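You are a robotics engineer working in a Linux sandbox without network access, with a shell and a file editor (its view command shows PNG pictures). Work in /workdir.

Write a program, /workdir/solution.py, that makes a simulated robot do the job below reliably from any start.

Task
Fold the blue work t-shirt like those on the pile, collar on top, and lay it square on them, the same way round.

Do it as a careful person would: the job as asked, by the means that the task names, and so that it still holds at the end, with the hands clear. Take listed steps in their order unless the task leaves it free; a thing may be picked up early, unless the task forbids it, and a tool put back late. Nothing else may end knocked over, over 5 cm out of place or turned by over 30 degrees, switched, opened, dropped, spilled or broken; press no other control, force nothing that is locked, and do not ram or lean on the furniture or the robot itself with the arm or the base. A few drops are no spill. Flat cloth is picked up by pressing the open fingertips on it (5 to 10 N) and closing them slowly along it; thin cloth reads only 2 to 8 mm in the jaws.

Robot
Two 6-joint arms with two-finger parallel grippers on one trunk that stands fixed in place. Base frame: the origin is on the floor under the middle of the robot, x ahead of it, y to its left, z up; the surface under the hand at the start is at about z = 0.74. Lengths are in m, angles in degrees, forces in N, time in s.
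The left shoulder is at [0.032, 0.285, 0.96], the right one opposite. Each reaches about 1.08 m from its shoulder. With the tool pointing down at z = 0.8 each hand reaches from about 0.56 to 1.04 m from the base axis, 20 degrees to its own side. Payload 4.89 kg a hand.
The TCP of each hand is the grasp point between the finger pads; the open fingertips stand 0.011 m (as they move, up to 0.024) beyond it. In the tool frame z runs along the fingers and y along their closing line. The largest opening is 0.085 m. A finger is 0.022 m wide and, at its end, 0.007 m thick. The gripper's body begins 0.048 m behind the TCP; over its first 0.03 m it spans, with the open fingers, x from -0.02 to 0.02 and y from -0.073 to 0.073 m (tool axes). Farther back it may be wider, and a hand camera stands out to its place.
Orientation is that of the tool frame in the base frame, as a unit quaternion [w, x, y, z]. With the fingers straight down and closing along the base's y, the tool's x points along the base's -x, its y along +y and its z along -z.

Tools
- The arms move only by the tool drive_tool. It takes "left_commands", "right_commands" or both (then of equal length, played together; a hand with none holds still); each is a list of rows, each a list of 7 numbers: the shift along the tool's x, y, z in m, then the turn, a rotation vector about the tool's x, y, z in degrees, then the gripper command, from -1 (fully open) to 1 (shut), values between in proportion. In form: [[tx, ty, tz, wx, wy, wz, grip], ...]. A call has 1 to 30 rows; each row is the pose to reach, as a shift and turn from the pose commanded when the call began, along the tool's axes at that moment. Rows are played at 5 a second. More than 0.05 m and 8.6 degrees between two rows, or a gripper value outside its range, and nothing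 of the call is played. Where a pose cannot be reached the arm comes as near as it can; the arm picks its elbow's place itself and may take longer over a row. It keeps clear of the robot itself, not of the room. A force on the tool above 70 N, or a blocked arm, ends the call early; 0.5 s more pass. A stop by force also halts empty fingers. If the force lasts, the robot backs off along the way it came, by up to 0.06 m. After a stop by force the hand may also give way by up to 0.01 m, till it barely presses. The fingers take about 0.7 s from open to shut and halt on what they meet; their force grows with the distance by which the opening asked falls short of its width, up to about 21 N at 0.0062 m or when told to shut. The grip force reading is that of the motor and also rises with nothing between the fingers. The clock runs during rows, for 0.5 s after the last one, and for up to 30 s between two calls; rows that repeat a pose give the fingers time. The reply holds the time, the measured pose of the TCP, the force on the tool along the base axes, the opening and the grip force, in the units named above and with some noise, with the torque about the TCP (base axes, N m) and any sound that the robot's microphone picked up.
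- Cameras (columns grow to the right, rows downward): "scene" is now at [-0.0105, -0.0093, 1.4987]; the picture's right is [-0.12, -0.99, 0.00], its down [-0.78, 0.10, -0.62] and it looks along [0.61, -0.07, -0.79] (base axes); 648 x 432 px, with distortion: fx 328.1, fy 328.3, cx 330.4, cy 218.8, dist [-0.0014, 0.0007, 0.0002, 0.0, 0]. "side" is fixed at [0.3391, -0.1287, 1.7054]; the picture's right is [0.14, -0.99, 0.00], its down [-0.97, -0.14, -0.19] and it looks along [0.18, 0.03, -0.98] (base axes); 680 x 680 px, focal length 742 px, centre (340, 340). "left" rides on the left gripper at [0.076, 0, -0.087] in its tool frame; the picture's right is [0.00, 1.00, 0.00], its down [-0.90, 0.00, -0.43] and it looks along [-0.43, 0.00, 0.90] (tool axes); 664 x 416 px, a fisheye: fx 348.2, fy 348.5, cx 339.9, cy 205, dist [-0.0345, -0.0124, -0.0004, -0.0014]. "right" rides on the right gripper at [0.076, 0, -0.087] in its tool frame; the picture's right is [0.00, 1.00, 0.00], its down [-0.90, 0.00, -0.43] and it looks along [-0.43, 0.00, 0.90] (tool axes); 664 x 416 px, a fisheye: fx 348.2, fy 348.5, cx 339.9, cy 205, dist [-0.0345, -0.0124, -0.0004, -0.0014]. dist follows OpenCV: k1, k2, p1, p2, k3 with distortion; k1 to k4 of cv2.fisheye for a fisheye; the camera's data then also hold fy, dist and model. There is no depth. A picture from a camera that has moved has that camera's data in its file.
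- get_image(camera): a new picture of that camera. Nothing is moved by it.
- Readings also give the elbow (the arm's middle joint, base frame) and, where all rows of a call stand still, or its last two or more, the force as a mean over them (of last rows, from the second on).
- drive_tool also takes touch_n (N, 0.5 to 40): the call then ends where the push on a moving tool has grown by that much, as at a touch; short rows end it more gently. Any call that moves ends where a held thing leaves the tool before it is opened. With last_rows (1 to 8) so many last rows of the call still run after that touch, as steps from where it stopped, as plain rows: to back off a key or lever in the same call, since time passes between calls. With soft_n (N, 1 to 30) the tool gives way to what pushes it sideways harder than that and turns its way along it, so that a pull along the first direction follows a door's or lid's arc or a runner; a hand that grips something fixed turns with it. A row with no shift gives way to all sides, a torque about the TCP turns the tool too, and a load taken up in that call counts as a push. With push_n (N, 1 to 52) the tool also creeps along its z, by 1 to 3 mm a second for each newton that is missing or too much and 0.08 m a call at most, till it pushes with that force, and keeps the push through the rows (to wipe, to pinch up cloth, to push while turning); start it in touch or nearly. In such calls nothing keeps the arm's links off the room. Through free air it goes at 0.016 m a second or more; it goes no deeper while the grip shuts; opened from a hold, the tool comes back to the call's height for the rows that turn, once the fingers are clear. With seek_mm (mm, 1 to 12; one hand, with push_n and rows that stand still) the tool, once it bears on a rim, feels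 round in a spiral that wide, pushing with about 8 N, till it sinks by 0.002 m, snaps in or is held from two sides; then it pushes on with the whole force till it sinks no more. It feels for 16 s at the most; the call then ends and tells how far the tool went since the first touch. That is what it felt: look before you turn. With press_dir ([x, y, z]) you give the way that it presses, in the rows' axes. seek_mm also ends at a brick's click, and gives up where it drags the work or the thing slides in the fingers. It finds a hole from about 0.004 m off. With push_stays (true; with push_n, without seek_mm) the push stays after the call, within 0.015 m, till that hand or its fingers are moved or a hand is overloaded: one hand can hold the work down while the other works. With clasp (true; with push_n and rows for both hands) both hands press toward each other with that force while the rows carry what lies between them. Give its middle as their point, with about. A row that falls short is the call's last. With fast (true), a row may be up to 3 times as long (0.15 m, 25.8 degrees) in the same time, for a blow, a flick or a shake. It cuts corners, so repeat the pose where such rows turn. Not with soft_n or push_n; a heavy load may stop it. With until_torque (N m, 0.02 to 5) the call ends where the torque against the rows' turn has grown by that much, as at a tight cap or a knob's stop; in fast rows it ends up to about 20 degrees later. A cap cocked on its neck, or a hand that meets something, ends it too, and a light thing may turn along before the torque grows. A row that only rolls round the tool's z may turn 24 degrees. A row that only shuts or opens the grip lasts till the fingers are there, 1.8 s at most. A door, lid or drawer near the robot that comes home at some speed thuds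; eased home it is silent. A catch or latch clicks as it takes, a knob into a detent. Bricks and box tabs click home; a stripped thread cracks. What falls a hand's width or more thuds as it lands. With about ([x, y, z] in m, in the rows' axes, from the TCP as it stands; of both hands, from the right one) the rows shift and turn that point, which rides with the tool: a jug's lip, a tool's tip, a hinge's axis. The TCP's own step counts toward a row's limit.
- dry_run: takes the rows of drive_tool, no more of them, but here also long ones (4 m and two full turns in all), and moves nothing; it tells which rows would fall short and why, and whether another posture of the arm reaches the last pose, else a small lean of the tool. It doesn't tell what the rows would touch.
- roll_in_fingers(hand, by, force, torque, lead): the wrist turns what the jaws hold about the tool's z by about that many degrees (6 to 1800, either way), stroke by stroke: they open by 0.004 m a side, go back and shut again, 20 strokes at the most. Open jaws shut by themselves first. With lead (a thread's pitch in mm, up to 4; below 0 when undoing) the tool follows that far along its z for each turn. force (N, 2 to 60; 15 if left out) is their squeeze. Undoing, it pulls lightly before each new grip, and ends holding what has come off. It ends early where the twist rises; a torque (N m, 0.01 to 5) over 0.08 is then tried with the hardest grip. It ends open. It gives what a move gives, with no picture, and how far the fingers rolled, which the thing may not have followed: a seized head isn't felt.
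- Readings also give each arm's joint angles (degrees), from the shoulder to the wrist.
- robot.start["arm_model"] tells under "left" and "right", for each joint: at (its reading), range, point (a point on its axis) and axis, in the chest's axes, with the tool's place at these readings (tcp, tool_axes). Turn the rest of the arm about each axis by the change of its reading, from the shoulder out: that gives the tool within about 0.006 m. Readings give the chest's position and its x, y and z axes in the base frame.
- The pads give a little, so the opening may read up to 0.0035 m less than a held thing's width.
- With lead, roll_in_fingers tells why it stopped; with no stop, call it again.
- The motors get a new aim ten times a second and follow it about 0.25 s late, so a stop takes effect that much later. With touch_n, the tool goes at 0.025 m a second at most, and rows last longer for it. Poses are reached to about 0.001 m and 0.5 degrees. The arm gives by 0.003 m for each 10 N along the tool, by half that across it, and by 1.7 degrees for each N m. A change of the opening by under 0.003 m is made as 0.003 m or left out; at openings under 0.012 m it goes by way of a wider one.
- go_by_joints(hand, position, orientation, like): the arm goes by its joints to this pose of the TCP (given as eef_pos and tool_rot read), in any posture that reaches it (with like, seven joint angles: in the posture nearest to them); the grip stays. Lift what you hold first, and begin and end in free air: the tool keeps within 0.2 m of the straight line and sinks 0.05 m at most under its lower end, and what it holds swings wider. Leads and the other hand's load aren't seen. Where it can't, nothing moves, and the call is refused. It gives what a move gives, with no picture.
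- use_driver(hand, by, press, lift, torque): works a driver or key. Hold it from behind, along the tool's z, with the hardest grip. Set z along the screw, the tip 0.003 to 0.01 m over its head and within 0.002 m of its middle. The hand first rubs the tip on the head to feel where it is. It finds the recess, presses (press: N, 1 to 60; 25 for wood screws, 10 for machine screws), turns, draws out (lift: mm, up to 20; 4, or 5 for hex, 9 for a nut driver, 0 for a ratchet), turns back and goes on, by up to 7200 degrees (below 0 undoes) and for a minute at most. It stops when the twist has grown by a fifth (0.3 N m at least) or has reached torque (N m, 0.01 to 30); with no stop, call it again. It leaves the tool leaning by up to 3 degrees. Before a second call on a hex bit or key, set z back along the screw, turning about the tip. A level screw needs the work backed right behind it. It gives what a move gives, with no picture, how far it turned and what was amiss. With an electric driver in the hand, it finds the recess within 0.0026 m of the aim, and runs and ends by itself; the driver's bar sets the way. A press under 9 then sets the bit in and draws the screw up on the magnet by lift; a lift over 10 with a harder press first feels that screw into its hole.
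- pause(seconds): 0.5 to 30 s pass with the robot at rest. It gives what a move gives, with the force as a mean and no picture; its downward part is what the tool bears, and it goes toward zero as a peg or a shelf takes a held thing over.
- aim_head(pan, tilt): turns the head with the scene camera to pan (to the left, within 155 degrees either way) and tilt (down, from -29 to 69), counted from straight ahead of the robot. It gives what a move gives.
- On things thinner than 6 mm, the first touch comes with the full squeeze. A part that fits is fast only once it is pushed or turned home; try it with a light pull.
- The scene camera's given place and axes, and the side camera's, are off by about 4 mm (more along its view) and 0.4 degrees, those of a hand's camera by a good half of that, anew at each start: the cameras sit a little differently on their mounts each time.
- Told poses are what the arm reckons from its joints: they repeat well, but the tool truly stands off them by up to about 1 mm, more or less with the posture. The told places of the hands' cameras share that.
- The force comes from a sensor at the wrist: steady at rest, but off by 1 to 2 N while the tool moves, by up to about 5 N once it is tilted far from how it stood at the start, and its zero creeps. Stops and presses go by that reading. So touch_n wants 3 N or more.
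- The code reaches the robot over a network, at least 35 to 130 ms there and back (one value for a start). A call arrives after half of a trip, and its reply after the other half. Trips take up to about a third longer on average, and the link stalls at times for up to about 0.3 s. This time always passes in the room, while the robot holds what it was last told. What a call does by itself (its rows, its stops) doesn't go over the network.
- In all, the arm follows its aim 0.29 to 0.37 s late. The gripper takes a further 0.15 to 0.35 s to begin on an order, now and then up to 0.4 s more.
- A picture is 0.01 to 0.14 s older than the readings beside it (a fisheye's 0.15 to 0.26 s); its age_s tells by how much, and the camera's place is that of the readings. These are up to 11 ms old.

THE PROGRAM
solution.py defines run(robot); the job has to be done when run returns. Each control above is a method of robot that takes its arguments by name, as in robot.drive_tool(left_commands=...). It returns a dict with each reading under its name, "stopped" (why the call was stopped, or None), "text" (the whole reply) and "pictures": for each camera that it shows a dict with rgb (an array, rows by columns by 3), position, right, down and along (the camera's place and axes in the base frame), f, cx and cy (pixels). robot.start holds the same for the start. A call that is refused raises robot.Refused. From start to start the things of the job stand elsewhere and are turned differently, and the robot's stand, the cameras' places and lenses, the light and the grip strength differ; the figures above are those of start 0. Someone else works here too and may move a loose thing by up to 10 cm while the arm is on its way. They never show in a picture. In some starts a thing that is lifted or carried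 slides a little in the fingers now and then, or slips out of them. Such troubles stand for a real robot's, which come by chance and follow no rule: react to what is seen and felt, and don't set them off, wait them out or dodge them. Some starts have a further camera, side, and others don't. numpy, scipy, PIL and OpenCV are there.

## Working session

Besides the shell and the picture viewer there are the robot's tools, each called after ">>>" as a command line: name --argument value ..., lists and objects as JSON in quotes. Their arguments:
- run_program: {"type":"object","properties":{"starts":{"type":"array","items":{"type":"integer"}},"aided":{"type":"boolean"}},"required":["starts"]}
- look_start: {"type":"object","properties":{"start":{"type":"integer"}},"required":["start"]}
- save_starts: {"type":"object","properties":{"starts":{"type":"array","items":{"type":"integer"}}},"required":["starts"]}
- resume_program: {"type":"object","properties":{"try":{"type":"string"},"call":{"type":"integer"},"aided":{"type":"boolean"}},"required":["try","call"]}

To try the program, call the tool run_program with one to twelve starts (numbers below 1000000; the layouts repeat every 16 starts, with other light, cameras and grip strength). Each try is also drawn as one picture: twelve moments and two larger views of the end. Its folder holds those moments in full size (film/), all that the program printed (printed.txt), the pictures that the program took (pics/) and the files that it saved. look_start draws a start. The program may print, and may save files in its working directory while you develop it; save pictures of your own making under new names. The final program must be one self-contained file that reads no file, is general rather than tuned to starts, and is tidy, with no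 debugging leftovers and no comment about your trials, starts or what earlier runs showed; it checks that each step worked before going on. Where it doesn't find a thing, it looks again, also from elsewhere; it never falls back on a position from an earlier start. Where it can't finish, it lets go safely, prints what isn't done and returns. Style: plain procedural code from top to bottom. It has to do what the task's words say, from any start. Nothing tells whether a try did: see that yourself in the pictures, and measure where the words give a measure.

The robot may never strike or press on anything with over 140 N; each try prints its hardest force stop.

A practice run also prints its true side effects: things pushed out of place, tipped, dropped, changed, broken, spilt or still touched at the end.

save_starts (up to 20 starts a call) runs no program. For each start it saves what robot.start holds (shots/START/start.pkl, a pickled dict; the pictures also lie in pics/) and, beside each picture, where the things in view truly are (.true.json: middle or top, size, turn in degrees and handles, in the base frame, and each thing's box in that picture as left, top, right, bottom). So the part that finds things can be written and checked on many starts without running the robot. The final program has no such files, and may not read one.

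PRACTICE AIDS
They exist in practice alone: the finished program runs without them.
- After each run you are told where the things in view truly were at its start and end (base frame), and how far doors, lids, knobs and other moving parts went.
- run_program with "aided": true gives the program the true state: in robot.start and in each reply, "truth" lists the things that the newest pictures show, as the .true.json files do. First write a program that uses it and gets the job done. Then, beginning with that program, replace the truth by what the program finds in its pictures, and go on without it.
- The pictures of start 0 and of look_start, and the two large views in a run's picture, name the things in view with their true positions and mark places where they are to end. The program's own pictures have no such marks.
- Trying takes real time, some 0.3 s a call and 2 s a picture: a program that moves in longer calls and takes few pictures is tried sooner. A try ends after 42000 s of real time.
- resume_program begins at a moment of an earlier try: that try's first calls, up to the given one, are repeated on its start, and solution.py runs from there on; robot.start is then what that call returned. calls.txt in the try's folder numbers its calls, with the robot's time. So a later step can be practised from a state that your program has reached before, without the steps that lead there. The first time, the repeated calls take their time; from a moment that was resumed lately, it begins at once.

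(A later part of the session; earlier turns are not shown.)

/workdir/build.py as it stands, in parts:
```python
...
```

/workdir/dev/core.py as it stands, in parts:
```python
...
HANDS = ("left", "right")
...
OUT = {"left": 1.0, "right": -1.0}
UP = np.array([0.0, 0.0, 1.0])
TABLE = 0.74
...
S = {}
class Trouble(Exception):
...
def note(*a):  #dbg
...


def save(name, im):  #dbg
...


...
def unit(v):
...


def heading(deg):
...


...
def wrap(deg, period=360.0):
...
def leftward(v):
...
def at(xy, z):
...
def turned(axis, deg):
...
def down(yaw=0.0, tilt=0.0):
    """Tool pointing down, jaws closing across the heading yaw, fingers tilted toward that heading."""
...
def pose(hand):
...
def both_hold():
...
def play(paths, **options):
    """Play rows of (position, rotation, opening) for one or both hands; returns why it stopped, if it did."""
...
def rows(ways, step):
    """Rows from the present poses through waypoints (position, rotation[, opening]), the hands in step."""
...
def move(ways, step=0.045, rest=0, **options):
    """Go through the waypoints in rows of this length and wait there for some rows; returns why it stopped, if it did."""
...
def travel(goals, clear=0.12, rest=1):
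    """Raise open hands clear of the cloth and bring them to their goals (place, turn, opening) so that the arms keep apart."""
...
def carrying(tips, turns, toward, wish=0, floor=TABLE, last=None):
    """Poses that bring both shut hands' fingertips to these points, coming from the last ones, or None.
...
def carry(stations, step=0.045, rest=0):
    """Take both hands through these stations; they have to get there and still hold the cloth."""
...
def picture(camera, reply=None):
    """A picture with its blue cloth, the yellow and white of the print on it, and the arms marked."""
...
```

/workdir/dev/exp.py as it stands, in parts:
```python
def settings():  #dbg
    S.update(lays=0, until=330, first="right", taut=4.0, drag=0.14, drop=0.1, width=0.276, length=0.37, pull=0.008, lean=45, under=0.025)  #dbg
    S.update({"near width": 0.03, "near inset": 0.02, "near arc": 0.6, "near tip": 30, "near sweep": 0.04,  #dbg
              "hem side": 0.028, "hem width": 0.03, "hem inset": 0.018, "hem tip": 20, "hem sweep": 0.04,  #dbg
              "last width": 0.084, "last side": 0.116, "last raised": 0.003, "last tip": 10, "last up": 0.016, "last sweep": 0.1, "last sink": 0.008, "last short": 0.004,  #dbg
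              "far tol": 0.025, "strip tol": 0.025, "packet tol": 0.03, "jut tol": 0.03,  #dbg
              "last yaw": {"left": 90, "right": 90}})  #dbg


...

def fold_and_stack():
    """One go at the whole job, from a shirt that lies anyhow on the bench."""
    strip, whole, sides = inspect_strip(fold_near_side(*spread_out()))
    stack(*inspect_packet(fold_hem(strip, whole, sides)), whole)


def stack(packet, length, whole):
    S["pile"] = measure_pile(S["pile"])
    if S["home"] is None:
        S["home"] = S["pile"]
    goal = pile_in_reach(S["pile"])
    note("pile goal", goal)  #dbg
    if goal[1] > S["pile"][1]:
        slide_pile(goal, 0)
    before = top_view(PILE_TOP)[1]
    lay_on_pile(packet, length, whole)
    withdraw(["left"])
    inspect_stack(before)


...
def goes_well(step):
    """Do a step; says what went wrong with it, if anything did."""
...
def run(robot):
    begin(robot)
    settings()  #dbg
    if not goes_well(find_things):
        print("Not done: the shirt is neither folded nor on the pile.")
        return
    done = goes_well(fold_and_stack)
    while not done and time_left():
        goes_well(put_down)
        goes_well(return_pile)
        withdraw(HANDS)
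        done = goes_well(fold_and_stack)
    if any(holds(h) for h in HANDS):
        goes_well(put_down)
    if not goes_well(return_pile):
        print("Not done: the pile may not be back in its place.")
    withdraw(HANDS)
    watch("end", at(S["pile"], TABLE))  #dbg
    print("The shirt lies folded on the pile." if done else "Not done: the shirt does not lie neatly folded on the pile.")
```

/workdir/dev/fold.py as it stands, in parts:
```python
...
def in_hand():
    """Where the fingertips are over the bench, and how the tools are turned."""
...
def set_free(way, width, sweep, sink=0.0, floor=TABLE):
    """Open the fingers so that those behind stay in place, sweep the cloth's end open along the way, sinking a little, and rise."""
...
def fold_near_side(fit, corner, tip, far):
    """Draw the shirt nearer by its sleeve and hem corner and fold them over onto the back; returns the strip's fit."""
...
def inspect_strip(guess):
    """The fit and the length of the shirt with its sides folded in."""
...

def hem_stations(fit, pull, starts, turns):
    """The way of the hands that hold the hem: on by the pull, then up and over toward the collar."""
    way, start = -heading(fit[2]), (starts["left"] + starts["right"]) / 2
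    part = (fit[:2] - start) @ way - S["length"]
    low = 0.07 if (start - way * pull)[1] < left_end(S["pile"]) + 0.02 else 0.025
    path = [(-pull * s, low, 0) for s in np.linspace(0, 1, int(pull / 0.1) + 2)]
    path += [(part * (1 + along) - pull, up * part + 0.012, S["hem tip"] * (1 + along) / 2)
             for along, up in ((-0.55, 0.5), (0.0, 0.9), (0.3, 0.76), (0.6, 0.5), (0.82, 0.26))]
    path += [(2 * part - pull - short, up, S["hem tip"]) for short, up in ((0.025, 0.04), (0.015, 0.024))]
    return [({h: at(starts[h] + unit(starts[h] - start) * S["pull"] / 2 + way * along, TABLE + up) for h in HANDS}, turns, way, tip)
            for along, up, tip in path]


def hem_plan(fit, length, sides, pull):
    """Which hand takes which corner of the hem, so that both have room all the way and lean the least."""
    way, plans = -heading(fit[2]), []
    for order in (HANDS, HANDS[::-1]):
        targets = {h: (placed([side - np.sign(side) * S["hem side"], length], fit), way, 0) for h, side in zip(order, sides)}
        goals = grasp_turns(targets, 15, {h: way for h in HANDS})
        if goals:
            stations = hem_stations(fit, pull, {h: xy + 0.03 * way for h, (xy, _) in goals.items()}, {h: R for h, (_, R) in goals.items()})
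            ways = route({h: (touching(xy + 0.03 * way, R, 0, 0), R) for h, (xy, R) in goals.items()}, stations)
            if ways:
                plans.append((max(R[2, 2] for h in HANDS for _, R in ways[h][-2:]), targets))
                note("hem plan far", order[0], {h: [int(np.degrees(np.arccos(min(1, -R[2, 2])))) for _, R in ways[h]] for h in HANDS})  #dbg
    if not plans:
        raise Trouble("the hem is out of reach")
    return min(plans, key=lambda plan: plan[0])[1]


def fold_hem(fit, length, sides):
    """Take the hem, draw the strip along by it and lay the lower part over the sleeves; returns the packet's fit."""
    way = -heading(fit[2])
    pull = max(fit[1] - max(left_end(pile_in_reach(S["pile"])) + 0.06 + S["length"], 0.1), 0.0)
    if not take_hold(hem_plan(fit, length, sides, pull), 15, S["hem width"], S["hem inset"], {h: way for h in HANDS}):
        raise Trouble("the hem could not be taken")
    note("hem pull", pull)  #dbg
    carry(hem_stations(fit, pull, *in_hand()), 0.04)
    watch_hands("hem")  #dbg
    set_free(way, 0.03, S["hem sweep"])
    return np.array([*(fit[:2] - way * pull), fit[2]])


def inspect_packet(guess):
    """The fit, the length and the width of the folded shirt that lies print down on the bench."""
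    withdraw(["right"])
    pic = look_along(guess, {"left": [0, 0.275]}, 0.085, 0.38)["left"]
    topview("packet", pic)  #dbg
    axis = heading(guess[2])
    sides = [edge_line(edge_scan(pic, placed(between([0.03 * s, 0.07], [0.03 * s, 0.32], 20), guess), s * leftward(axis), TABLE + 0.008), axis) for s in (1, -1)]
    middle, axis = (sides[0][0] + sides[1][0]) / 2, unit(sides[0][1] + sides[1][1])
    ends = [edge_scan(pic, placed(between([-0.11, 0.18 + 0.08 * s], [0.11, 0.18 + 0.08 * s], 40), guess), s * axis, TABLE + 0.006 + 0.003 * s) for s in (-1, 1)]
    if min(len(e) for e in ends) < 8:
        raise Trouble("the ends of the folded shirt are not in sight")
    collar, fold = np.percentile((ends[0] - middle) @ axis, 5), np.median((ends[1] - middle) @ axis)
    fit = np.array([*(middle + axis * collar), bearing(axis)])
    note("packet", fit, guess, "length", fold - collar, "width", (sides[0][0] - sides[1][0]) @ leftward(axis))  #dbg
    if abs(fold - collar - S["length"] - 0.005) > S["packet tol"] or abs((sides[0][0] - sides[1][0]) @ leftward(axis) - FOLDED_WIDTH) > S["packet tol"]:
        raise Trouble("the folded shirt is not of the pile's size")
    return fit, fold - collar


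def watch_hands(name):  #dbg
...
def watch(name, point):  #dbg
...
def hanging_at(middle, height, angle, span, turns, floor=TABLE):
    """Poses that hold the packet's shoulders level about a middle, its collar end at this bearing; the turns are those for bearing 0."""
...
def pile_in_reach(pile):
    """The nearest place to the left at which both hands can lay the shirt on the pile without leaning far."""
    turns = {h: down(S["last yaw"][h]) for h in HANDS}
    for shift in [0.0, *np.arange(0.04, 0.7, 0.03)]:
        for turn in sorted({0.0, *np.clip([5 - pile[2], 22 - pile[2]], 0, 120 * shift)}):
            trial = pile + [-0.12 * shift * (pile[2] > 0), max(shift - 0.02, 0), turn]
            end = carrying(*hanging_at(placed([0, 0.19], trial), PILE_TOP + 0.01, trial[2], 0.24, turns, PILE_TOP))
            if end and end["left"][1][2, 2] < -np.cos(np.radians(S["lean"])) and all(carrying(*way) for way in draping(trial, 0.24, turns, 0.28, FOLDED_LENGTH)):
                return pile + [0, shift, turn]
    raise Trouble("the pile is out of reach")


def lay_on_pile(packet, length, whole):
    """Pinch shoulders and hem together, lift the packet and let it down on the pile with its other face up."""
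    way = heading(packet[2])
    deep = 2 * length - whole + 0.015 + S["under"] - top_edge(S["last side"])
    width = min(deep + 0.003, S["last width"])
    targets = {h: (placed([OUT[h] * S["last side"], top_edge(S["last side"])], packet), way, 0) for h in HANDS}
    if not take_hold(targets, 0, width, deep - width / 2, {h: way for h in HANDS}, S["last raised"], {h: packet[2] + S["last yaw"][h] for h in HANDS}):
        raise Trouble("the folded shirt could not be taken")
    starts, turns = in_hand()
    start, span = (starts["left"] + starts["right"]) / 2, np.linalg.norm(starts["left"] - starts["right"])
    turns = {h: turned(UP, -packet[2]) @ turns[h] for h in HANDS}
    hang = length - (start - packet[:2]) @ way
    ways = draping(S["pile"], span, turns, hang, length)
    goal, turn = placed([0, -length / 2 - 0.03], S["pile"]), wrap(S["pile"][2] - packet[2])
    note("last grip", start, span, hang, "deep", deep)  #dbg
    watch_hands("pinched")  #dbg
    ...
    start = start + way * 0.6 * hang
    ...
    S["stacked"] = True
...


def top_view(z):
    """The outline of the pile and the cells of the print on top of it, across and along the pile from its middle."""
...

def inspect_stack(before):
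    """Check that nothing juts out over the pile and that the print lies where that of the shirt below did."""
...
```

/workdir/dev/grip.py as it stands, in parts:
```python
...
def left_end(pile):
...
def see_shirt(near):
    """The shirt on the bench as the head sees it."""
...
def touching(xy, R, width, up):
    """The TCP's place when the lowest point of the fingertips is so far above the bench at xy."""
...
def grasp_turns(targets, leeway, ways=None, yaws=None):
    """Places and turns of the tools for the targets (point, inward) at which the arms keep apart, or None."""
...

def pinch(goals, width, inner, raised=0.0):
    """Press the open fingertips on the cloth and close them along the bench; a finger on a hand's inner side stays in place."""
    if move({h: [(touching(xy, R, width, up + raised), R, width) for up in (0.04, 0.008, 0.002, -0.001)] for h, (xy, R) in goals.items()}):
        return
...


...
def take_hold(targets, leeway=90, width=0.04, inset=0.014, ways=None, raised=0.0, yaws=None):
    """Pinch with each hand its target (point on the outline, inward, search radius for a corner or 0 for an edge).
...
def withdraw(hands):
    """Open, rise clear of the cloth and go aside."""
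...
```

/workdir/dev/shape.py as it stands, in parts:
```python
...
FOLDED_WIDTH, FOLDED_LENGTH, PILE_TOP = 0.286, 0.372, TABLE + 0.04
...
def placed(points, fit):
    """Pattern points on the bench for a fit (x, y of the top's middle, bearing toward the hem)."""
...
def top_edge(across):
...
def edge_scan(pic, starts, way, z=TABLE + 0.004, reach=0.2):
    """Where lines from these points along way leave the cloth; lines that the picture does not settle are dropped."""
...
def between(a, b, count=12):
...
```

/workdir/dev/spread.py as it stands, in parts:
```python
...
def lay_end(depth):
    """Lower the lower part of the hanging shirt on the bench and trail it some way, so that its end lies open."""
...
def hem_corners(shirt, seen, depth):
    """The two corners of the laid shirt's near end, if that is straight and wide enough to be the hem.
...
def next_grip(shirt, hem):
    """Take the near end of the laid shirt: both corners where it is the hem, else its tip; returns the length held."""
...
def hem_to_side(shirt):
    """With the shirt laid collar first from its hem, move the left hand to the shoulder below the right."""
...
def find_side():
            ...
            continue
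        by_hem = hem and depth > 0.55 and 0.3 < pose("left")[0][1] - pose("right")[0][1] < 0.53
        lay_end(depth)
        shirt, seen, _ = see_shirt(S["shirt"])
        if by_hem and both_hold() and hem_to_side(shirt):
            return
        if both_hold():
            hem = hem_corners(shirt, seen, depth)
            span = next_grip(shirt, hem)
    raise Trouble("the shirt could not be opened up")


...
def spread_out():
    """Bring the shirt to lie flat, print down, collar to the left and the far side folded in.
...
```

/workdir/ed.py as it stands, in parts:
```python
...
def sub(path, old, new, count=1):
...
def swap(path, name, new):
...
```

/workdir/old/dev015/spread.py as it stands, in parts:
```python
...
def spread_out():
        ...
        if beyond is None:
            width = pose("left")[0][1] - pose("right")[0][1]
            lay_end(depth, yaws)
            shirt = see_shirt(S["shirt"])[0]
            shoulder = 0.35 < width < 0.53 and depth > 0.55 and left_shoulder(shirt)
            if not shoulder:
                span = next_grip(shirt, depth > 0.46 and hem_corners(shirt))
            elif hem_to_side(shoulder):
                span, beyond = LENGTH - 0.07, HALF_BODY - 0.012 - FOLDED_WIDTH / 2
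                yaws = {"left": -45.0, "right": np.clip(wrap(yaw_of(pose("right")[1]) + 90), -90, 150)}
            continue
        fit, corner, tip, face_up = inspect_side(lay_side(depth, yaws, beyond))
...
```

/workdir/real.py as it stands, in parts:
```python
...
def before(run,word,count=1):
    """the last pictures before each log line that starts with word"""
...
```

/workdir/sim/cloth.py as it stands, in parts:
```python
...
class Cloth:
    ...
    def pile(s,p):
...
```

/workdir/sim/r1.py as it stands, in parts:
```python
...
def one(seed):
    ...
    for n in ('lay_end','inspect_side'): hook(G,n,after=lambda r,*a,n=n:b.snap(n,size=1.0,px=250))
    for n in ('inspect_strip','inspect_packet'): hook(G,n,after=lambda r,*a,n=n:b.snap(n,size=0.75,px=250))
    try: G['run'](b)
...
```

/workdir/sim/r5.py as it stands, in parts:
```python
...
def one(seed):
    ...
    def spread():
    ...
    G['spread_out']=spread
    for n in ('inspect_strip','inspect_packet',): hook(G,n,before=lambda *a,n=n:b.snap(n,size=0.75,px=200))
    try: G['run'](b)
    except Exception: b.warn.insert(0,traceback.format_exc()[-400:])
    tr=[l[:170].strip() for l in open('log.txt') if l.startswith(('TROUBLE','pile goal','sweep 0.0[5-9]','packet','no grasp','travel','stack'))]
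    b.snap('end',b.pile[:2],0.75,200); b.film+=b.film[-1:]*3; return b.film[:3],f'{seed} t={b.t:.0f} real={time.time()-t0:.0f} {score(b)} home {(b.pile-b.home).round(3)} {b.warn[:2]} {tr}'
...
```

```bash
cd /workdir; C=4 python3 tops.py 021:13:tip; grep -E "^hanging" runs/021_start13/log.txt | tr '\n' ';'
```

```text
hanging 0.724 0 0.0;hanging 0.312 0 0.695;hanging 0.508 67 0.56;hanging 0.696 0 0.488;hanging 0.328 0 0.747;hanging 0.48 0 0.682;hanging 0.696 130 0.475;hanging 0.344 0 0.765;hanging 0.448 0 0.667;hanging 0.704 0 0.449;hanging 0.32 0 0.733;hanging 0.444 0 0.668;hanging 0.68 158 0.458;hanging 0.332 0 0.748;
```

View /workdir/v/m0.png

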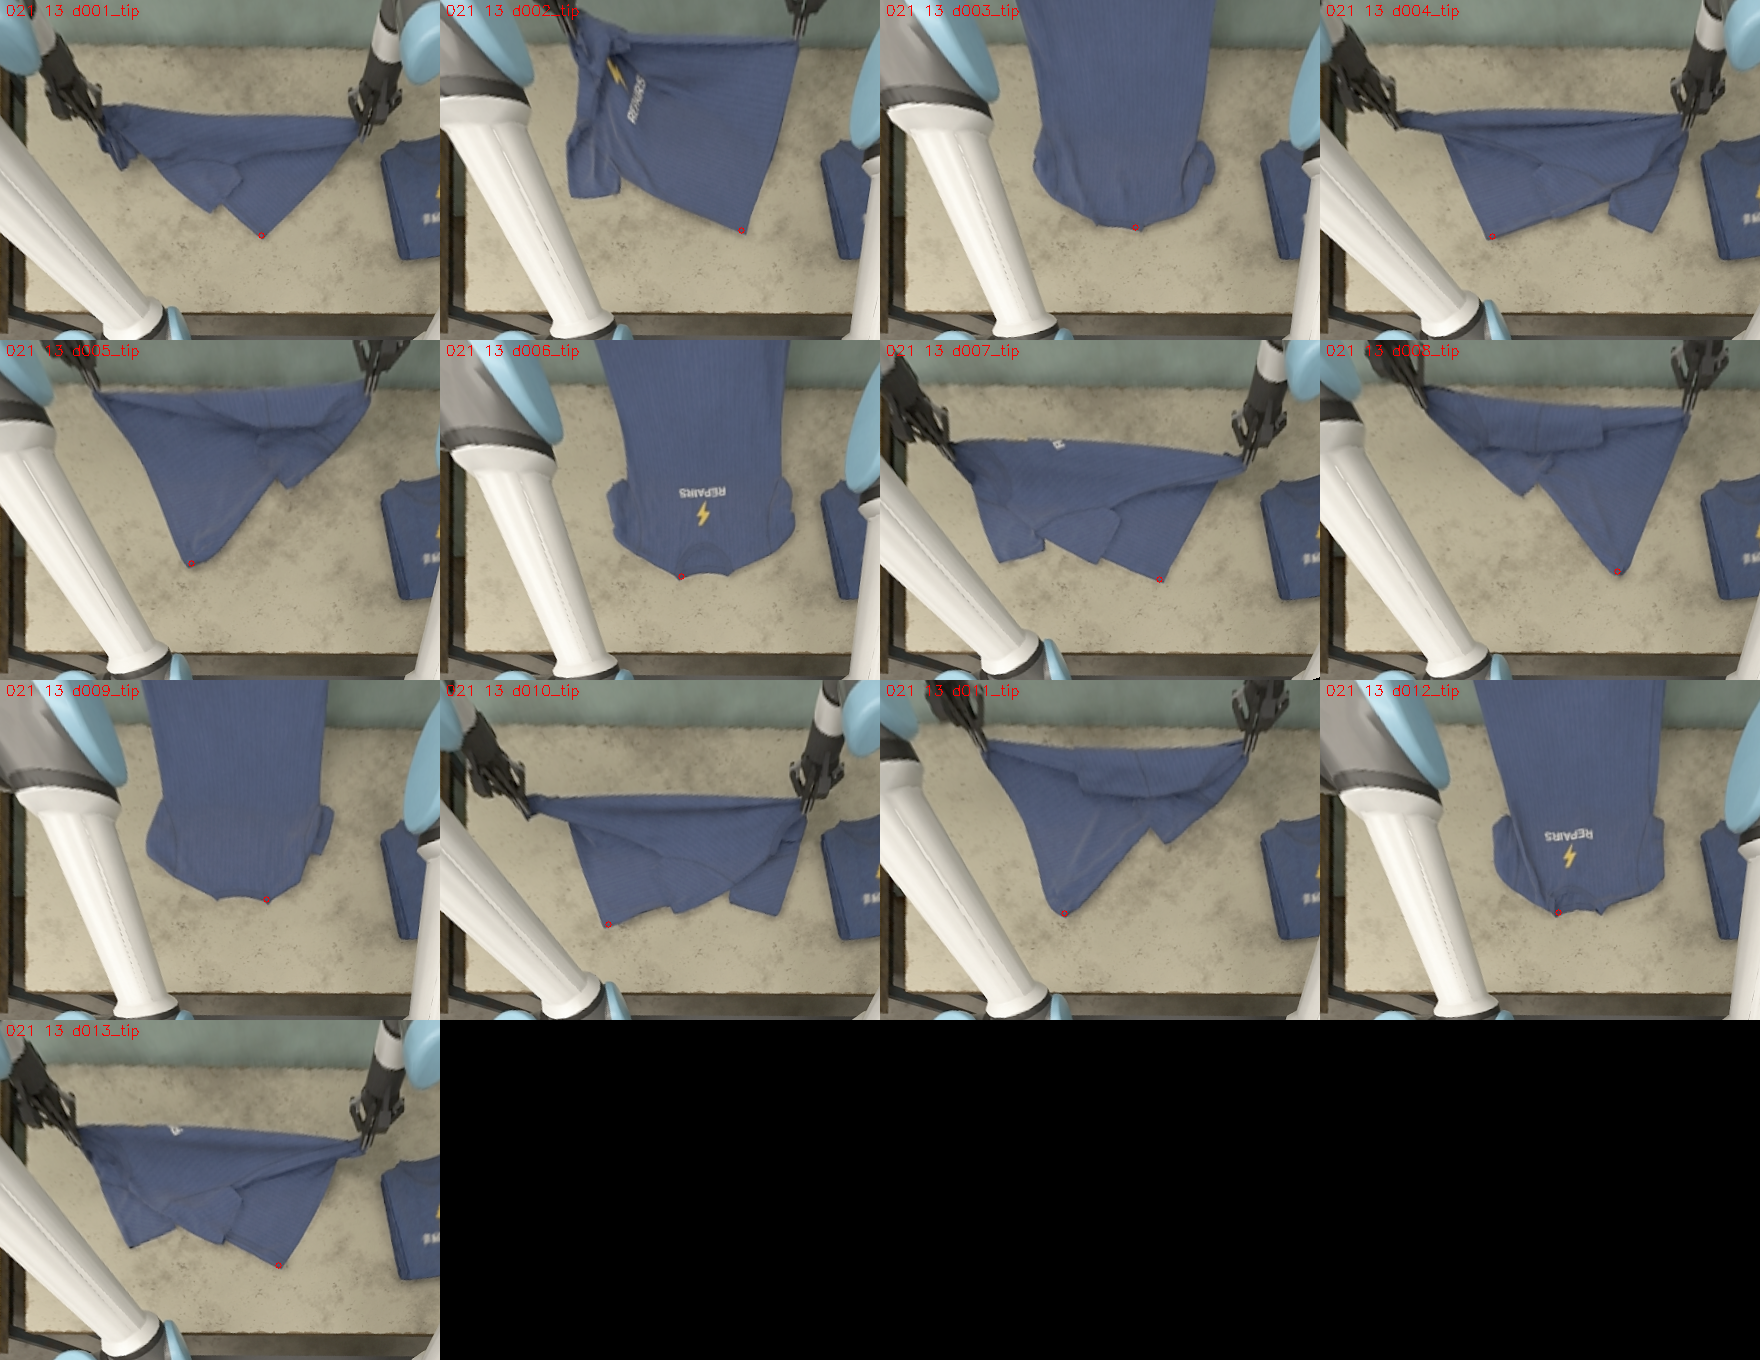

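```bash
cd /workdir; cat > /tmp/e.py <<'E'
from ed import sub, swap
F='dev/fold.py'
sub('dev/spread.py','''        by_hem = hem and depth > 0.55 and 0.3 < pose("left")[0][1] - pose("right")[0][1] < 0.53
        lay_end(depth)
        shirt, seen, _ = see_shirt(S["shirt"])
        if by_hem and both_hold() and hem_to_side(shirt):
            return
        if both_hold():
            hem = hem_corners(shirt, seen, depth)
            span = next_grip(shirt, hem)
''','''        width = pose("left")[0][1] - pose("right")[0][1]
        by_hem = hem and depth > 0.55 and 0.3 < width < 0.53
        lay_end(depth)
        shirt, seen, _ = see_shirt(S["shirt"])
        hem = hem_corners(shirt, seen, depth)
        if (by_hem or not hem and depth > 0.64 and 0.41 < width < 0.53) and both_hold() and hem_to_side(shirt):
            return
        if both_hold():
            span = next_grip(shirt, hem)
''')
sub('dev/grip.py','''def pinch(goals, width, inner, raised=0.0):''','''def pinch(goals, width, inner, raised=0.0, descent=(0.04, 0.008, 0.002, -0.001)):''')
sub('dev/grip.py','''for up in (0.04, 0.008, 0.002, -0.001)] for h''','''for up in descent] for h''')
swap(F,'hem_stations','''
def hem_stations(fit, length, pull, starts):
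    """The way of the hands that hold the hem: up, on by the pull, and over till they hover short of the shoulders."""
    way, start = -heading(fit[2]), (starts["left"] + starts["right"]) / 2
    part = length / 2 - 0.06
    path = [(0.0, 0.03)] + [(0.08 - on, 0.2) for on in np.linspace(min(pull, 0.08), pull, int(pull / 0.1) + 1)]
    path += [(part * (1 + along) - pull, up * part) for along, up in ((-0.3, 0.88), (0.2, 0.85), (0.5, 0.58), (0.7, 0.3))]
    return [({h: at(starts[h] + unit(starts[h] - start) * S["pull"] / 2 + way * along, TABLE + up) for h in HANDS},
             {h: down(fit[2] + 90) for h in HANDS}, way) for along, up in path]
''')
swap(F,'hem_plan','''
def find_shoulders(guess, span):
    """The middle between the points of the shoulders' edge that lie so far apart, as the hands above them see it."""
    toward, found = heading(guess[2]), []
    for h in HANDS:
        pic, outward = picture(h), OUT[h] * leftward(toward)
        save(h + "_look", pic["rgb"][..., ::-1])  #dbg
        side = edge_scan(pic, placed(between([0.09 * OUT[h], 0.06], [0.09 * OUT[h], 0.12]), guess), outward, TABLE + 0.008, 0.09)
        across = np.median((side - guess[:2]) @ outward) - (S["width"] - span) / 2 if len(side) else span / 2
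        top = edge_scan(pic, placed(between([(across - 0.01) * OUT[h], 0.08], [(across + 0.01) * OUT[h], 0.08]), guess), -toward, reach=0.13)
        if len(top) < 3:
            raise Trouble("the shoulders are not in sight")
        found.append(np.median(top, 0))
    note("shoulders", *found, "guess", placed([0, top_edge(span / 2)], guess))  #dbg
    return np.mean(found, 0)
''')
swap(F,'fold_hem','''
def fold_hem(fit, length, sides):
    """Lay the hem over the sleeves up to the shoulders and take those into the jaws as well; returns the length from there to the fold."""
    way = -heading(fit[2])
    ways, yaws = {h: way for h in HANDS}, {h: fit[2] + 90 for h in HANDS}
    pull = max(fit[1] - max(left_end(S["pile"]) + 0.4, 0.33), 0.0)
    targets = {h: (placed([side - OUT[h] * S["hem side"], length], fit), way, 0) for h, side in zip(HANDS, sides)}
    if not take_hold(targets, 0, S["hem width"], S["hem inset"], ways, 0.0, yaws):
        raise Trouble("the hem could not be taken")
    starts = in_hand()[0]
    span = np.linalg.norm(starts["left"] - starts["right"])
    note("hem pull", pull)  #dbg
    carry(hem_stations(fit, length, pull, starts), 0.04)
    middle = find_shoulders(np.array([*(fit[:2] - way * pull), fit[2]]), span) - way * S["deep"]
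    width = S["deep"] + S["over"]
    goals = grasp_turns({h: (middle + way * width / 2 - OUT[h] * leftward(way) * span / 2, way) for h in HANDS}, 0, ways, yaws)
    if not goals:
        raise Trouble("the shoulders are out of reach")
    path = [(-0.025, 0.04, 0.0), (0.0, 0.018, 0.0)] + [(0.0, 0.012, s * width) for s in (0.33, 0.67, 1, 1)]
    if move({h: [(touching(xy + way * (on + (opened - width) / 2), R, opened, up), R, opened) for on, up, opened in path] for h, (xy, R) in goals.items()}, 0.025):
        raise Trouble("the hem could not be set down")
    watch_hands("open")  #dbg
    pinch(goals, width, {h: -way for h in HANDS}, S["last raised"], (0.003, -0.001))
    move({h: [(pose(h)[0] + 0.004 * UP, pose(h)[1])] for h in HANDS}, rest=1)
    watch_hands("pinched")  #dbg
    return (length - S["hem inset"] - S["hem width"] / 2 - S["deep"] - top_edge(span / 2)) / 2 - 0.01
''')
swap(F,'inspect_packet','')
swap(F,'draping','''
def draping(pile, span, turns, hang):
    """Poses that let the hanging packet down over the near edge of the pile and lay it on."""
    path = [(-0.02, hang + 0.03), (-0.02, hang - 0.02), (0.4 * hang, 0.75 * hang), (0.75 * hang, 0.4 * hang), (hang - 0.03, 0.05), (hang, S["last up"])]
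    return [hanging_at(placed([0, along - hang + S["jaws"]], pile), PILE_TOP + up, pile[2], span + S["pull"], turns, PILE_TOP) for along, up in path]
''')
sub(F,'placed([0, 0.19], trial)','placed([0, 0.16], trial)')
sub(F,'all(carrying(*way) for way in draping(trial, 0.24, turns, 0.28, FOLDED_LENGTH))','all(carrying(*way) for way in draping(trial, 0.24, turns, 0.29))')
swap(F,'lay_on_pile','''
def lay_on_pile(angle, hang):
    """Lift the packet, whose fold lies at this bearing from the hands, and let it down on the pile with its other face up."""
    way = heading(angle)
    starts, turns = in_hand()
    start, span = (starts["left"] + starts["right"]) / 2, np.linalg.norm(starts["left"] - starts["right"])
    turns = {h: turned(UP, -angle) @ turns[h] for h in HANDS}
    ways = draping(S["pile"], span, turns, hang)
    goal, turn = np.mean(list(ways[0][0].values()), 0)[:2], wrap(S["pile"][2] - angle)
    note("last grip", start, span, hang)  #dbg
    rise = [hanging_at(start + way * d * hang, TABLE + up, angle, span + S["pull"], turns) for d, up in ((0.0, 0.03), (0.25, 0.65 * hang), (0.6, hang + 0.07))]
    start = start + way * 0.6 * hang
    carry(rise + [hanging_at(start + (goal - start) * s, TABLE + hang + 0.07, angle + turn * s, span + S["pull"], turns) for s in np.arange(1, 7) / 7] + ways[:1], 0.04, 3)
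    watch_hands("over")  #dbg
    S["stacked"] = True
    carry(ways[1:], 0.025)
    watch_hands("down")  #dbg
    set_free(heading(S["pile"][2]), 0.035, S["last sweep"], S["last sink"], PILE_TOP)
    watch_hands("free")  #dbg
''')
sub(F,'def inspect_stack(before):','''def stroke(start, shift):
    """Press both fingertips of the right hand lightly on the top layer at this place on the pile and draw it along."""
    R = down(S["pile"][2])
    first, last = (touching(placed(place, S["pile"]), R, 0.08, PILE_TOP - TABLE) for place in (start, start + shift))
    travel({"right": (first + 0.08 * UP, R, 0.08)}, 0.16, 0)
    move({"right": [(first + 0.014 * UP, R)]})
    play(rows({"right": [(first - 0.004 * UP, R)]}, 0.002), touch_n=3.0)
    watch_hands("press")  #dbg
    play(rows({"right": [(at(last, pose("right")[0][2]), R)]}, 0.008), push_n=S["press"])
    watch_hands("drawn")  #dbg
    move({"right": [(last + 0.08 * UP, R)]})


def draw_collar(before):
    """Draw the top layer smooth till its print lies over that of the shirt below."""
    off = top_view(PILE_TOP + 0.015)[1].mean(0) - before.mean(0) - [0, 0.004]
    note("draw", off)  #dbg
    stroke(np.array([0, FOLDED_LENGTH / 2 - S["neck"]]) + off, -off)


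def inspect_stack(before):''')
X='dev/exp.py'
sub(X,'lean=45, under=0.025','lean=45, deep=0.056, over=0.006, jaws=0.078, press=4.0, neck=0.03')
sub(X,'"last sweep": 0.1,','"last sweep": 0.065,')
swap(X,'fold_and_stack','''
def fold_and_stack():
    """One go at the whole job, from a shirt that lies anyhow on the bench."""
    stack(*inspect_strip(fold_near_side(*spread_out())))
''')
sub(X,'def stack(packet, length, whole):','def stack(strip, length, sides):')
sub(X,'''    lay_on_pile(packet, length, whole)
    withdraw(["left"])
''','''    lay_on_pile(strip[2], fold_hem(strip, length, sides))
    withdraw(["left"])
    draw_collar(before)
''')
sub(X,'''    settings()  #dbg
''','''    settings()  #dbg
    if robot.start["time_s"] > 1: return resumed()  #dbg
''')
open('dev/res.py','w').write('''

def resumed():
    S.update(pile=np.array([0.539, -0.483, -6.34]), bench={'front': 0.208, 'back': 0.994, 'left': 0.781, 'right': -0.926}, side=True)
    goes_well(lambda: stack(*inspect_strip(np.array([0.642, 0.464, -90.856]))))
    withdraw(HANDS)
    watch("end", at(S["pile"], TABLE))
''')
E
PYTHONPATH=. python3 /tmp/e.py; python3 build.py core shape survey grip spread fold exp res
sed -i "s/for n in ('inspect_strip','inspect_packet',): hook/for n in ('inspect_strip','lay_on_pile',): hook/; s/'sweep 0.0\[5-9\]','packet'/'shoulders','hem pull','draw'/" sim/r5.py; sed -i "s/for n in ('inspect_strip','inspect_packet'): hook/for n in ('inspect_strip','fold_hem'): hook/" sim/r1.py
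export OMP_NUM_THREADS=1 OPENBLAS_NUM_THREADS=1; cd sim; grep -n "def drive_tool" -A32 bot.py | cut -c1-200; time python3 r5.py 5 0
```

```text
unused: ['TIME_LIMIT']
82:    def drive_tool(s,left_commands=None,right_commands=None,fast=False,touch_n=None,**k):
83-        cm={h:c for h,c in (('left',left_commands),('right',right_commands)) if c}; G=s.G
84-        assert len({len(c) for c in cm.values()})==1
85-        n=len(next(iter(cm.values()))); assert 1<=n<=30
86-        P0=dict(s.aim); lim=3 if fast else 1; F0=dict(s.F); why=None; s.idle(0.12)
87-        for i in range(n):
88-            legs={}; dur=0.2
89-            for h,c in cm.items():
90-                p0,R0=P0[h]; p=p0+R0@np.array(c[i][:3]); R=R0@Rotation.from_rotvec(c[i][3:6],degrees=True).as_matrix()
91-                spin=Rotation.from_matrix(s.aim[h][1].T@R).as_rotvec(); d=np.linalg.norm(p-s.aim[h][0]); a=np.degrees(np.linalg.norm(spin))
92-                if d>0.05*lim+1e-3 or a>8.6*lim+0.2: raise Refused(f'row {i} {h} {d:.3f} {a:.1f}')
93-                legs[h]=(*s.aim[h],p,spin); s.want[h]=(1-c[i][6])/2*0.085; po=G['posture'](h,p,R)
94-                if touch_n: dur=max(dur,d/0.025)
95-                if d<0.012 and abs(s.want[h]-s.w[h])>0.004: dur=max(dur,0.2+abs(s.want[h]-s.w[h])/0.1)
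96-                if po['span']>0.817 or po['span']<0.15 or abs(po['roll'])>178: s.warn.append(f"reach {h} {p.round(3)} {po['span']:.3f} {po['roll']:.0f} {s.where()}")
97-            m=int(round(dur/0.04))
98-            for q in np.arange(1,m+1)/m:
99-                for h,(p0,R0,p,spin) in legs.items(): s.aim[h]=(p0+(p-p0)*q,R0@Rotation.from_rotvec(spin*q).as_matrix())
100-                s.tick()
101-                if touch_n and any(-(s.F[h]-F0[h])@G['unit'](l[2]-l[0])>touch_n*0.7 for h,l in legs.items()): why='touch'; break
102-            cl=G['gap'](*(G['beads'](G['limbs'](h,*s.aim[h],s.w[h])) for h in H))
103-            if cl<0.003: s.warn.append(f'clearance {cl:.3f} {s.aim["left"][0].round(2)} {s.aim["right"][0].round(2)} {s.where()}')
104-            if why: break
105-        s.idle(0.6); s.calls+=1
106-        for h in H: s.P[h]=s.aim[h]
107-        return s.reply(stopped=why)
108-    def where(s): return '>'.join(f.function for f in inspect.stack(0)[::-1] if f.filename=='<solution>')
109-    def aim_head(s,pan,tilt): s.gaze=(pan,tilt); s.idle(1.2); return s.reply()
110-    def pause(s,seconds): s.idle(seconds); return s.reply()
111-    def get_image(s,camera):
112-        G=s.G; told=dict(s.cams[camera])
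113-        if camera=='scene':
114-            pan,tilt=np.radians(s.gaze); al=np.array([np.cos(pan)*np.cos(tilt),np.sin(pan)*np.cos(tilt),-np.sin(tilt)]); ri=np.array([np.sin(pan),-np.cos(pan),0])
5 t=89 real=23 far -1.4 near -2.4 left +0.0 right -0.3 neck +0.5 fill 0.95 front 0.97 top 6.6 home [0. 0. 0.] [] ['pile goal [0.535, -0.478, -4.916]', 'hem pull 0.133', 'shoulders [0.722, 0.332] [0.502, 0.332] guess [0.613, 0.313]', 'draw [0.003, -0.007]', 'stack [-0.146, -0.188] [0.15, 0.216] print 849 932 [0.002, -0.048] [0.0, -0.046]', 'TROUBLE the shirt does not lie square on the pile']
0 t=89 real=23 far -2.7 near -1.1 left -0.3 right -0.1 neck -1.0 fill 0.92 front 0.97 top 8.6 home [0. 0. 0.] [] ['pile goal [0.537, -0.515, 1.0]', 'hem pull 0.091', 'shoulders [0.72, 0.348] [0.498, 0.343] guess [0.624, 0.313]', 'draw [0.002, -0.023]', 'stack [-0.148, -0.188] [0.144, 0.208] print 879 914 [0.0, -0.066] [0.0, -0.046]']
real	0m24.417s
user	0m47.102s
sys	0m0.328s
```

>>> resume_program --try "021_start5" --call 102 --aided true

```text
start 5: the program ran to its end; ended at 226 s after 51 calls; force stops 0; side effects: none; picture: runs/022_start5/film.png
truly, at the start (base frame, m): blue work t-shirt middle [0.486, 0.077, 0.781], its own corners (two of the hem, then the upper outer ends) [[0.345, 0.098, 0.742], [0.483, 0.095, 0.741], [0.414, -0.013, 0.743], [0.405, 0.144, 0.741]], the middle of its top edge [0.626, 0.091, 0.749], 13% lying open; folded blue work t-shirt middle [0.538, -0.479, 0.769], turned -95.0 degrees; folded blue work t-shirt middle [0.554, -0.482, 0.749], turned -98.0 degrees
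truly, at the end (base frame, m): blue work t-shirt middle [0.507, -0.483, 0.792], its own corners (two of the hem, then the upper outer ends) [[0.671, -0.441, 0.781], [0.641, -0.549, 0.79], [0.553, -0.429, 0.79], [0.558, -0.538, 0.801]], the middle of its top edge [0.663, -0.495, 0.785], 26% lying open; folded blue work t-shirt middle [0.54, -0.479, 0.769], turned -95.0 degrees; folded blue work t-shirt middle [0.556, -0.482, 0.749], turned -98.0 degrees
```

```bash
cd /workdir; sed -n '/^pile seen/,$p' runs/022_start5/log.txt | grep -v -E "^   pic|truth left" | cut -c1-200; python3 mont.py 4 480 $(ls runs/022_start5/d0*.png | tail -n +3 | grep -v -E "left_press|left_drawn|side_end")
```

```text
pile seen [0.54, -0.48, -4.913] 0.266 [([0.538, -0.479, 0.769], -5.0), ([0.554, -0.482, 0.749], -8.0)]
pile goal [0.54, -0.48, -4.913]
t=165.4 n=3 real=1 | l [0.64  0.304 1.01 ] F[0.3, 0.1, 0.5] w=0.0851 | r [ 0.37  -0.466  1.14 ] F[0.3, -0.2, 0.1] w=0.0851
   truth right [[0.671, -0.214, 0.747], [0.567, -0.229, 0.763], [0.696, 0.298, 0.767], [0.576, 0.323, 0.745]] [0.619, 0.44, 0.742] 0.53 0.771
t=168.1 n=9 real=1 | l [ 0.737 -0.225  0.883] F[0.5, 0.2, 0.0] w=0.0453 | r [ 0.508 -0.224  0.884] F[1.4, -0.6, 0.8] w=0.0453
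   truth right [[0.671, -0.214, 0.747], [0.567, -0.229, 0.763], [0.696, 0.298, 0.767], [0.576, 0.323, 0.745]] [0.619, 0.44, 0.742] 0.53 0.771
target left [0.74, -0.225] [0.005, 1.0] 0 -> [0.74, -0.222] [0.005, 1.0]
target right [0.516, -0.224] [0.005, 1.0] 0 -> [0.516, -0.231] [0.005, 1.0]
t=170.0 n=5 real=9 | l [ 0.737 -0.204  0.768] F[0.3, 0.8, 6.2] w=0.0304 | r [ 0.509 -0.212  0.769] F[0.5, -0.8, 11.3] w=0.0308
t=172.4 n=5 real=36 | l [ 0.736 -0.191  0.769] F[0.1, -0.7, 12.0] w=0.0044 | r [ 0.509 -0.198  0.769] F[1.4, -1.9, 13.9] w=0.0039
hem pull 0.124
t=178.0 n=23 real=86 | l [0.745 0.166 0.844] F[-0.4, 0.2, 0.0] w=0.0039 | r [0.514 0.153 0.842] F[0.0, 0.3, 0.8] w=0.0039
   truth right [[0.685, 0.143, 0.827], [0.569, 0.153, 0.823], [0.697, 0.194, 0.767], [0.578, 0.222, 0.745]] [0.622, 0.339, 0.742] 0.32 0.832
shoulders [0.749, 0.337] [0.523, 0.334] guess [0.631, 0.312]
t=181.1 n=11 real=44 | l [0.754 0.31  0.773] F[-0.8, 0.0, 0.8] w=0.0623 | r [0.524 0.31  0.77 ] F[1.0, -1.4, 2.0] w=0.0621
   truth right [[0.683, 0.284, 0.779], [0.568, 0.293, 0.774], [0.698, 0.225, 0.755], [0.575, 0.252, 0.745]] [0.626, 0.364, 0.742] 0.28 0.781
t=182.3 n=2 real=16 | l [0.754 0.309 0.768] F[-2.4, -1.2, 9.9] w=0.0633 | r [0.524 0.311 0.766] F[-0.3, -2.7, 9.3] w=0.0628
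t=185.3 n=5 real=54 | l [0.757 0.278 0.774] F[0.3, -1.6, 17.9] w=0.008 | r [0.525 0.282 0.771] F[0.0, 0.9, 18.4] w=0.0189
t=187.1 n=2 real=28 | l [0.757 0.278 0.774] F[-0.2, -1.3, 10.3] w=0.0076 | r [0.525 0.282 0.773] F[1.4, 0.7, 12.1] w=0.0085
   truth right [[0.687, 0.266, 0.784], [0.568, 0.281, 0.775], [0.698, 0.223, 0.755], [0.576, 0.248, 0.745]] [0.63, 0.326, 0.748] 0.25 0.786
last grip [0.637, 0.281] 0.223 0.276
t=194.5 n=30 real=94 | l [ 0.404 -0.262  1.102] F[-1.2, -1.4, -0.9] w=0.0069 | r [ 0.343 -0.491  1.108] F[0.1, 1.2, 0.2] w=0.0071
t=196.4 n=6 real=23 | l [ 0.338 -0.339  1.108] F[-0.9, -0.4, -1.0] w=0.0069 | r [ 0.318 -0.577  1.11 ] F[0.6, 2.1, -0.7] w=0.0069
   truth right [[0.361, -0.4, 1.097], [0.338, -0.529, 1.097], [0.328, -0.409, 1.004], [0.322, -0.52, 1.022]] [0.285, -0.464, 1.095] 0.07 1.114
t=201.5 n=20 real=64 | l [ 0.633 -0.361  0.819] F[-3.4, -0.3, 2.0] w=0.0069 | r [ 0.612 -0.602  0.82 ] F[-2.0, 2.5, 2.1] w=0.0071
   truth right [[0.656, -0.421, 0.811], [0.632, -0.554, 0.802], [0.549, -0.429, 0.79], [0.555, -0.54, 0.799]] [0.603, -0.494, 0.832] 0.25 0.849
sweep 0.065 left [-0.2  -0.49 -0.85] [ 0.24 -0.53 -0.81] right [-0.19  0.02 -0.98] [-0.19  0.02 -0.98]
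t=205.0 n=13 real=35 | l [ 0.705 -0.368  0.872] F[-0.1, 1.0, -0.8] w=0.0347 | r [ 0.694 -0.61   0.872] F[-0.1, 0.2, 0.1] w=0.0352
   truth right [[0.669, -0.441, 0.781], [0.64, -0.549, 0.79], [0.551, -0.429, 0.79], [0.556, -0.538, 0.801]] [0.661, -0.494, 0.785] 0.26 0.829
t=208.7 n=14 real=2 | l [0.42  0.62  1.049] F[0.1, 0.4, -0.2] w=0.0449 | r [ 0.694 -0.61   0.872] F[-0.3, 0.2, 0.0] w=0.0352
t=211.3 n=9 real=1 | l [0.421 0.62  1.049] F[0.4, 0.1, 0.0] w=0.0449 | r [ 0.369 -0.467  1.14 ] F[-0.2, 0.1, 0.5] w=0.0851
   truth right [[0.669, -0.441, 0.781], [0.64, -0.549, 0.79], [0.551, -0.429, 0.79], [0.556, -0.538, 0.801]] [0.661, -0.494, 0.785] 0.26 0.829
draw [-0.003, -0.017]
t=213.6 n=7 real=1 | l [0.421 0.62  1.049] F[-0.1, 0.3, 0.5] w=0.0449 | r [ 0.678 -0.496  0.872] F[0.2, -0.4, -0.7] w=0.0805
t=214.7 n=2 real=2 | l [0.421 0.62  1.049] F[0.0, 0.5, 0.4] w=0.0449 | r [ 0.678 -0.496  0.807] F[0.5, 0.8, 0.3] w=0.0805
   >> stopped in row 10 (right hand): the force on the tool changed by as much as was asked; the commanded pose now lies on the row's line, as far along as the tool got
t=217.4 n=10 real=22 | l [0.421 0.62  1.049] F[-0.1, 0.1, 0.5] w=0.0449 | r [ 0.678 -0.496  0.792] F[0.6, -0.2, 0.1] w=0.0805
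   truth right [[0.669, -0.441, 0.781], [0.64, -0.549, 0.79], [0.551, -0.429, 0.79], [0.556, -0.538, 0.801]] [0.661, -0.494, 0.785] 0.26 0.829
t=218.8 n=3 real=15 | l [0.421 0.62  1.049] F[-0.1, 0.0, 0.6] w=0.0449 | r [ 0.695 -0.494  0.789] F[-1.1, -1.8, 2.4] w=0.0805
   truth right [[0.671, -0.441, 0.78], [0.641, -0.549, 0.789], [0.553, -0.429, 0.789], [0.558, -0.538, 0.8]] [0.663, -0.495, 0.784] 0.26 0.828
t=220.1 n=2 real=7 | l [0.421 0.62  1.049] F[0.3, 0.0, 0.3] w=0.0449 | r [ 0.694 -0.494  0.873] F[0.6, -0.6, -0.6] w=0.0805
t=222.2 n=7 real=3 | l [0.421 0.62  1.049] F[0.4, 0.3, 0.2] w=0.0449 | r [ 0.37  -0.465  1.138] F[0.3, 0.7, 0.2] w=0.0851
   truth right [[0.671, -0.441, 0.781], [0.641, -0.549, 0.79], [0.553, -0.429, 0.79], [0.558, -0.538, 0.801]] [0.663, -0.495, 0.785] 0.26 0.829
stack [-0.152, -0.196] [0.138, 0.142] print 847 1049 [-0.004, -0.084] [-0.002, -0.076]
t=224.2 n=3 real=1 | l [0.42 0.62 1.05] F[0.0, 0.6, 0.3] w=0.0449 | r [ 0.42 -0.4   1.05] F[0.0, -0.9, 0.5] w=0.0453
   truth scene [[0.671, -0.441, 0.781], [0.641, -0.549, 0.79], [0.553, -0.429, 0.79], [0.558, -0.538, 0.801]] [0.663, -0.495, 0.785] 0.26 0.829
```

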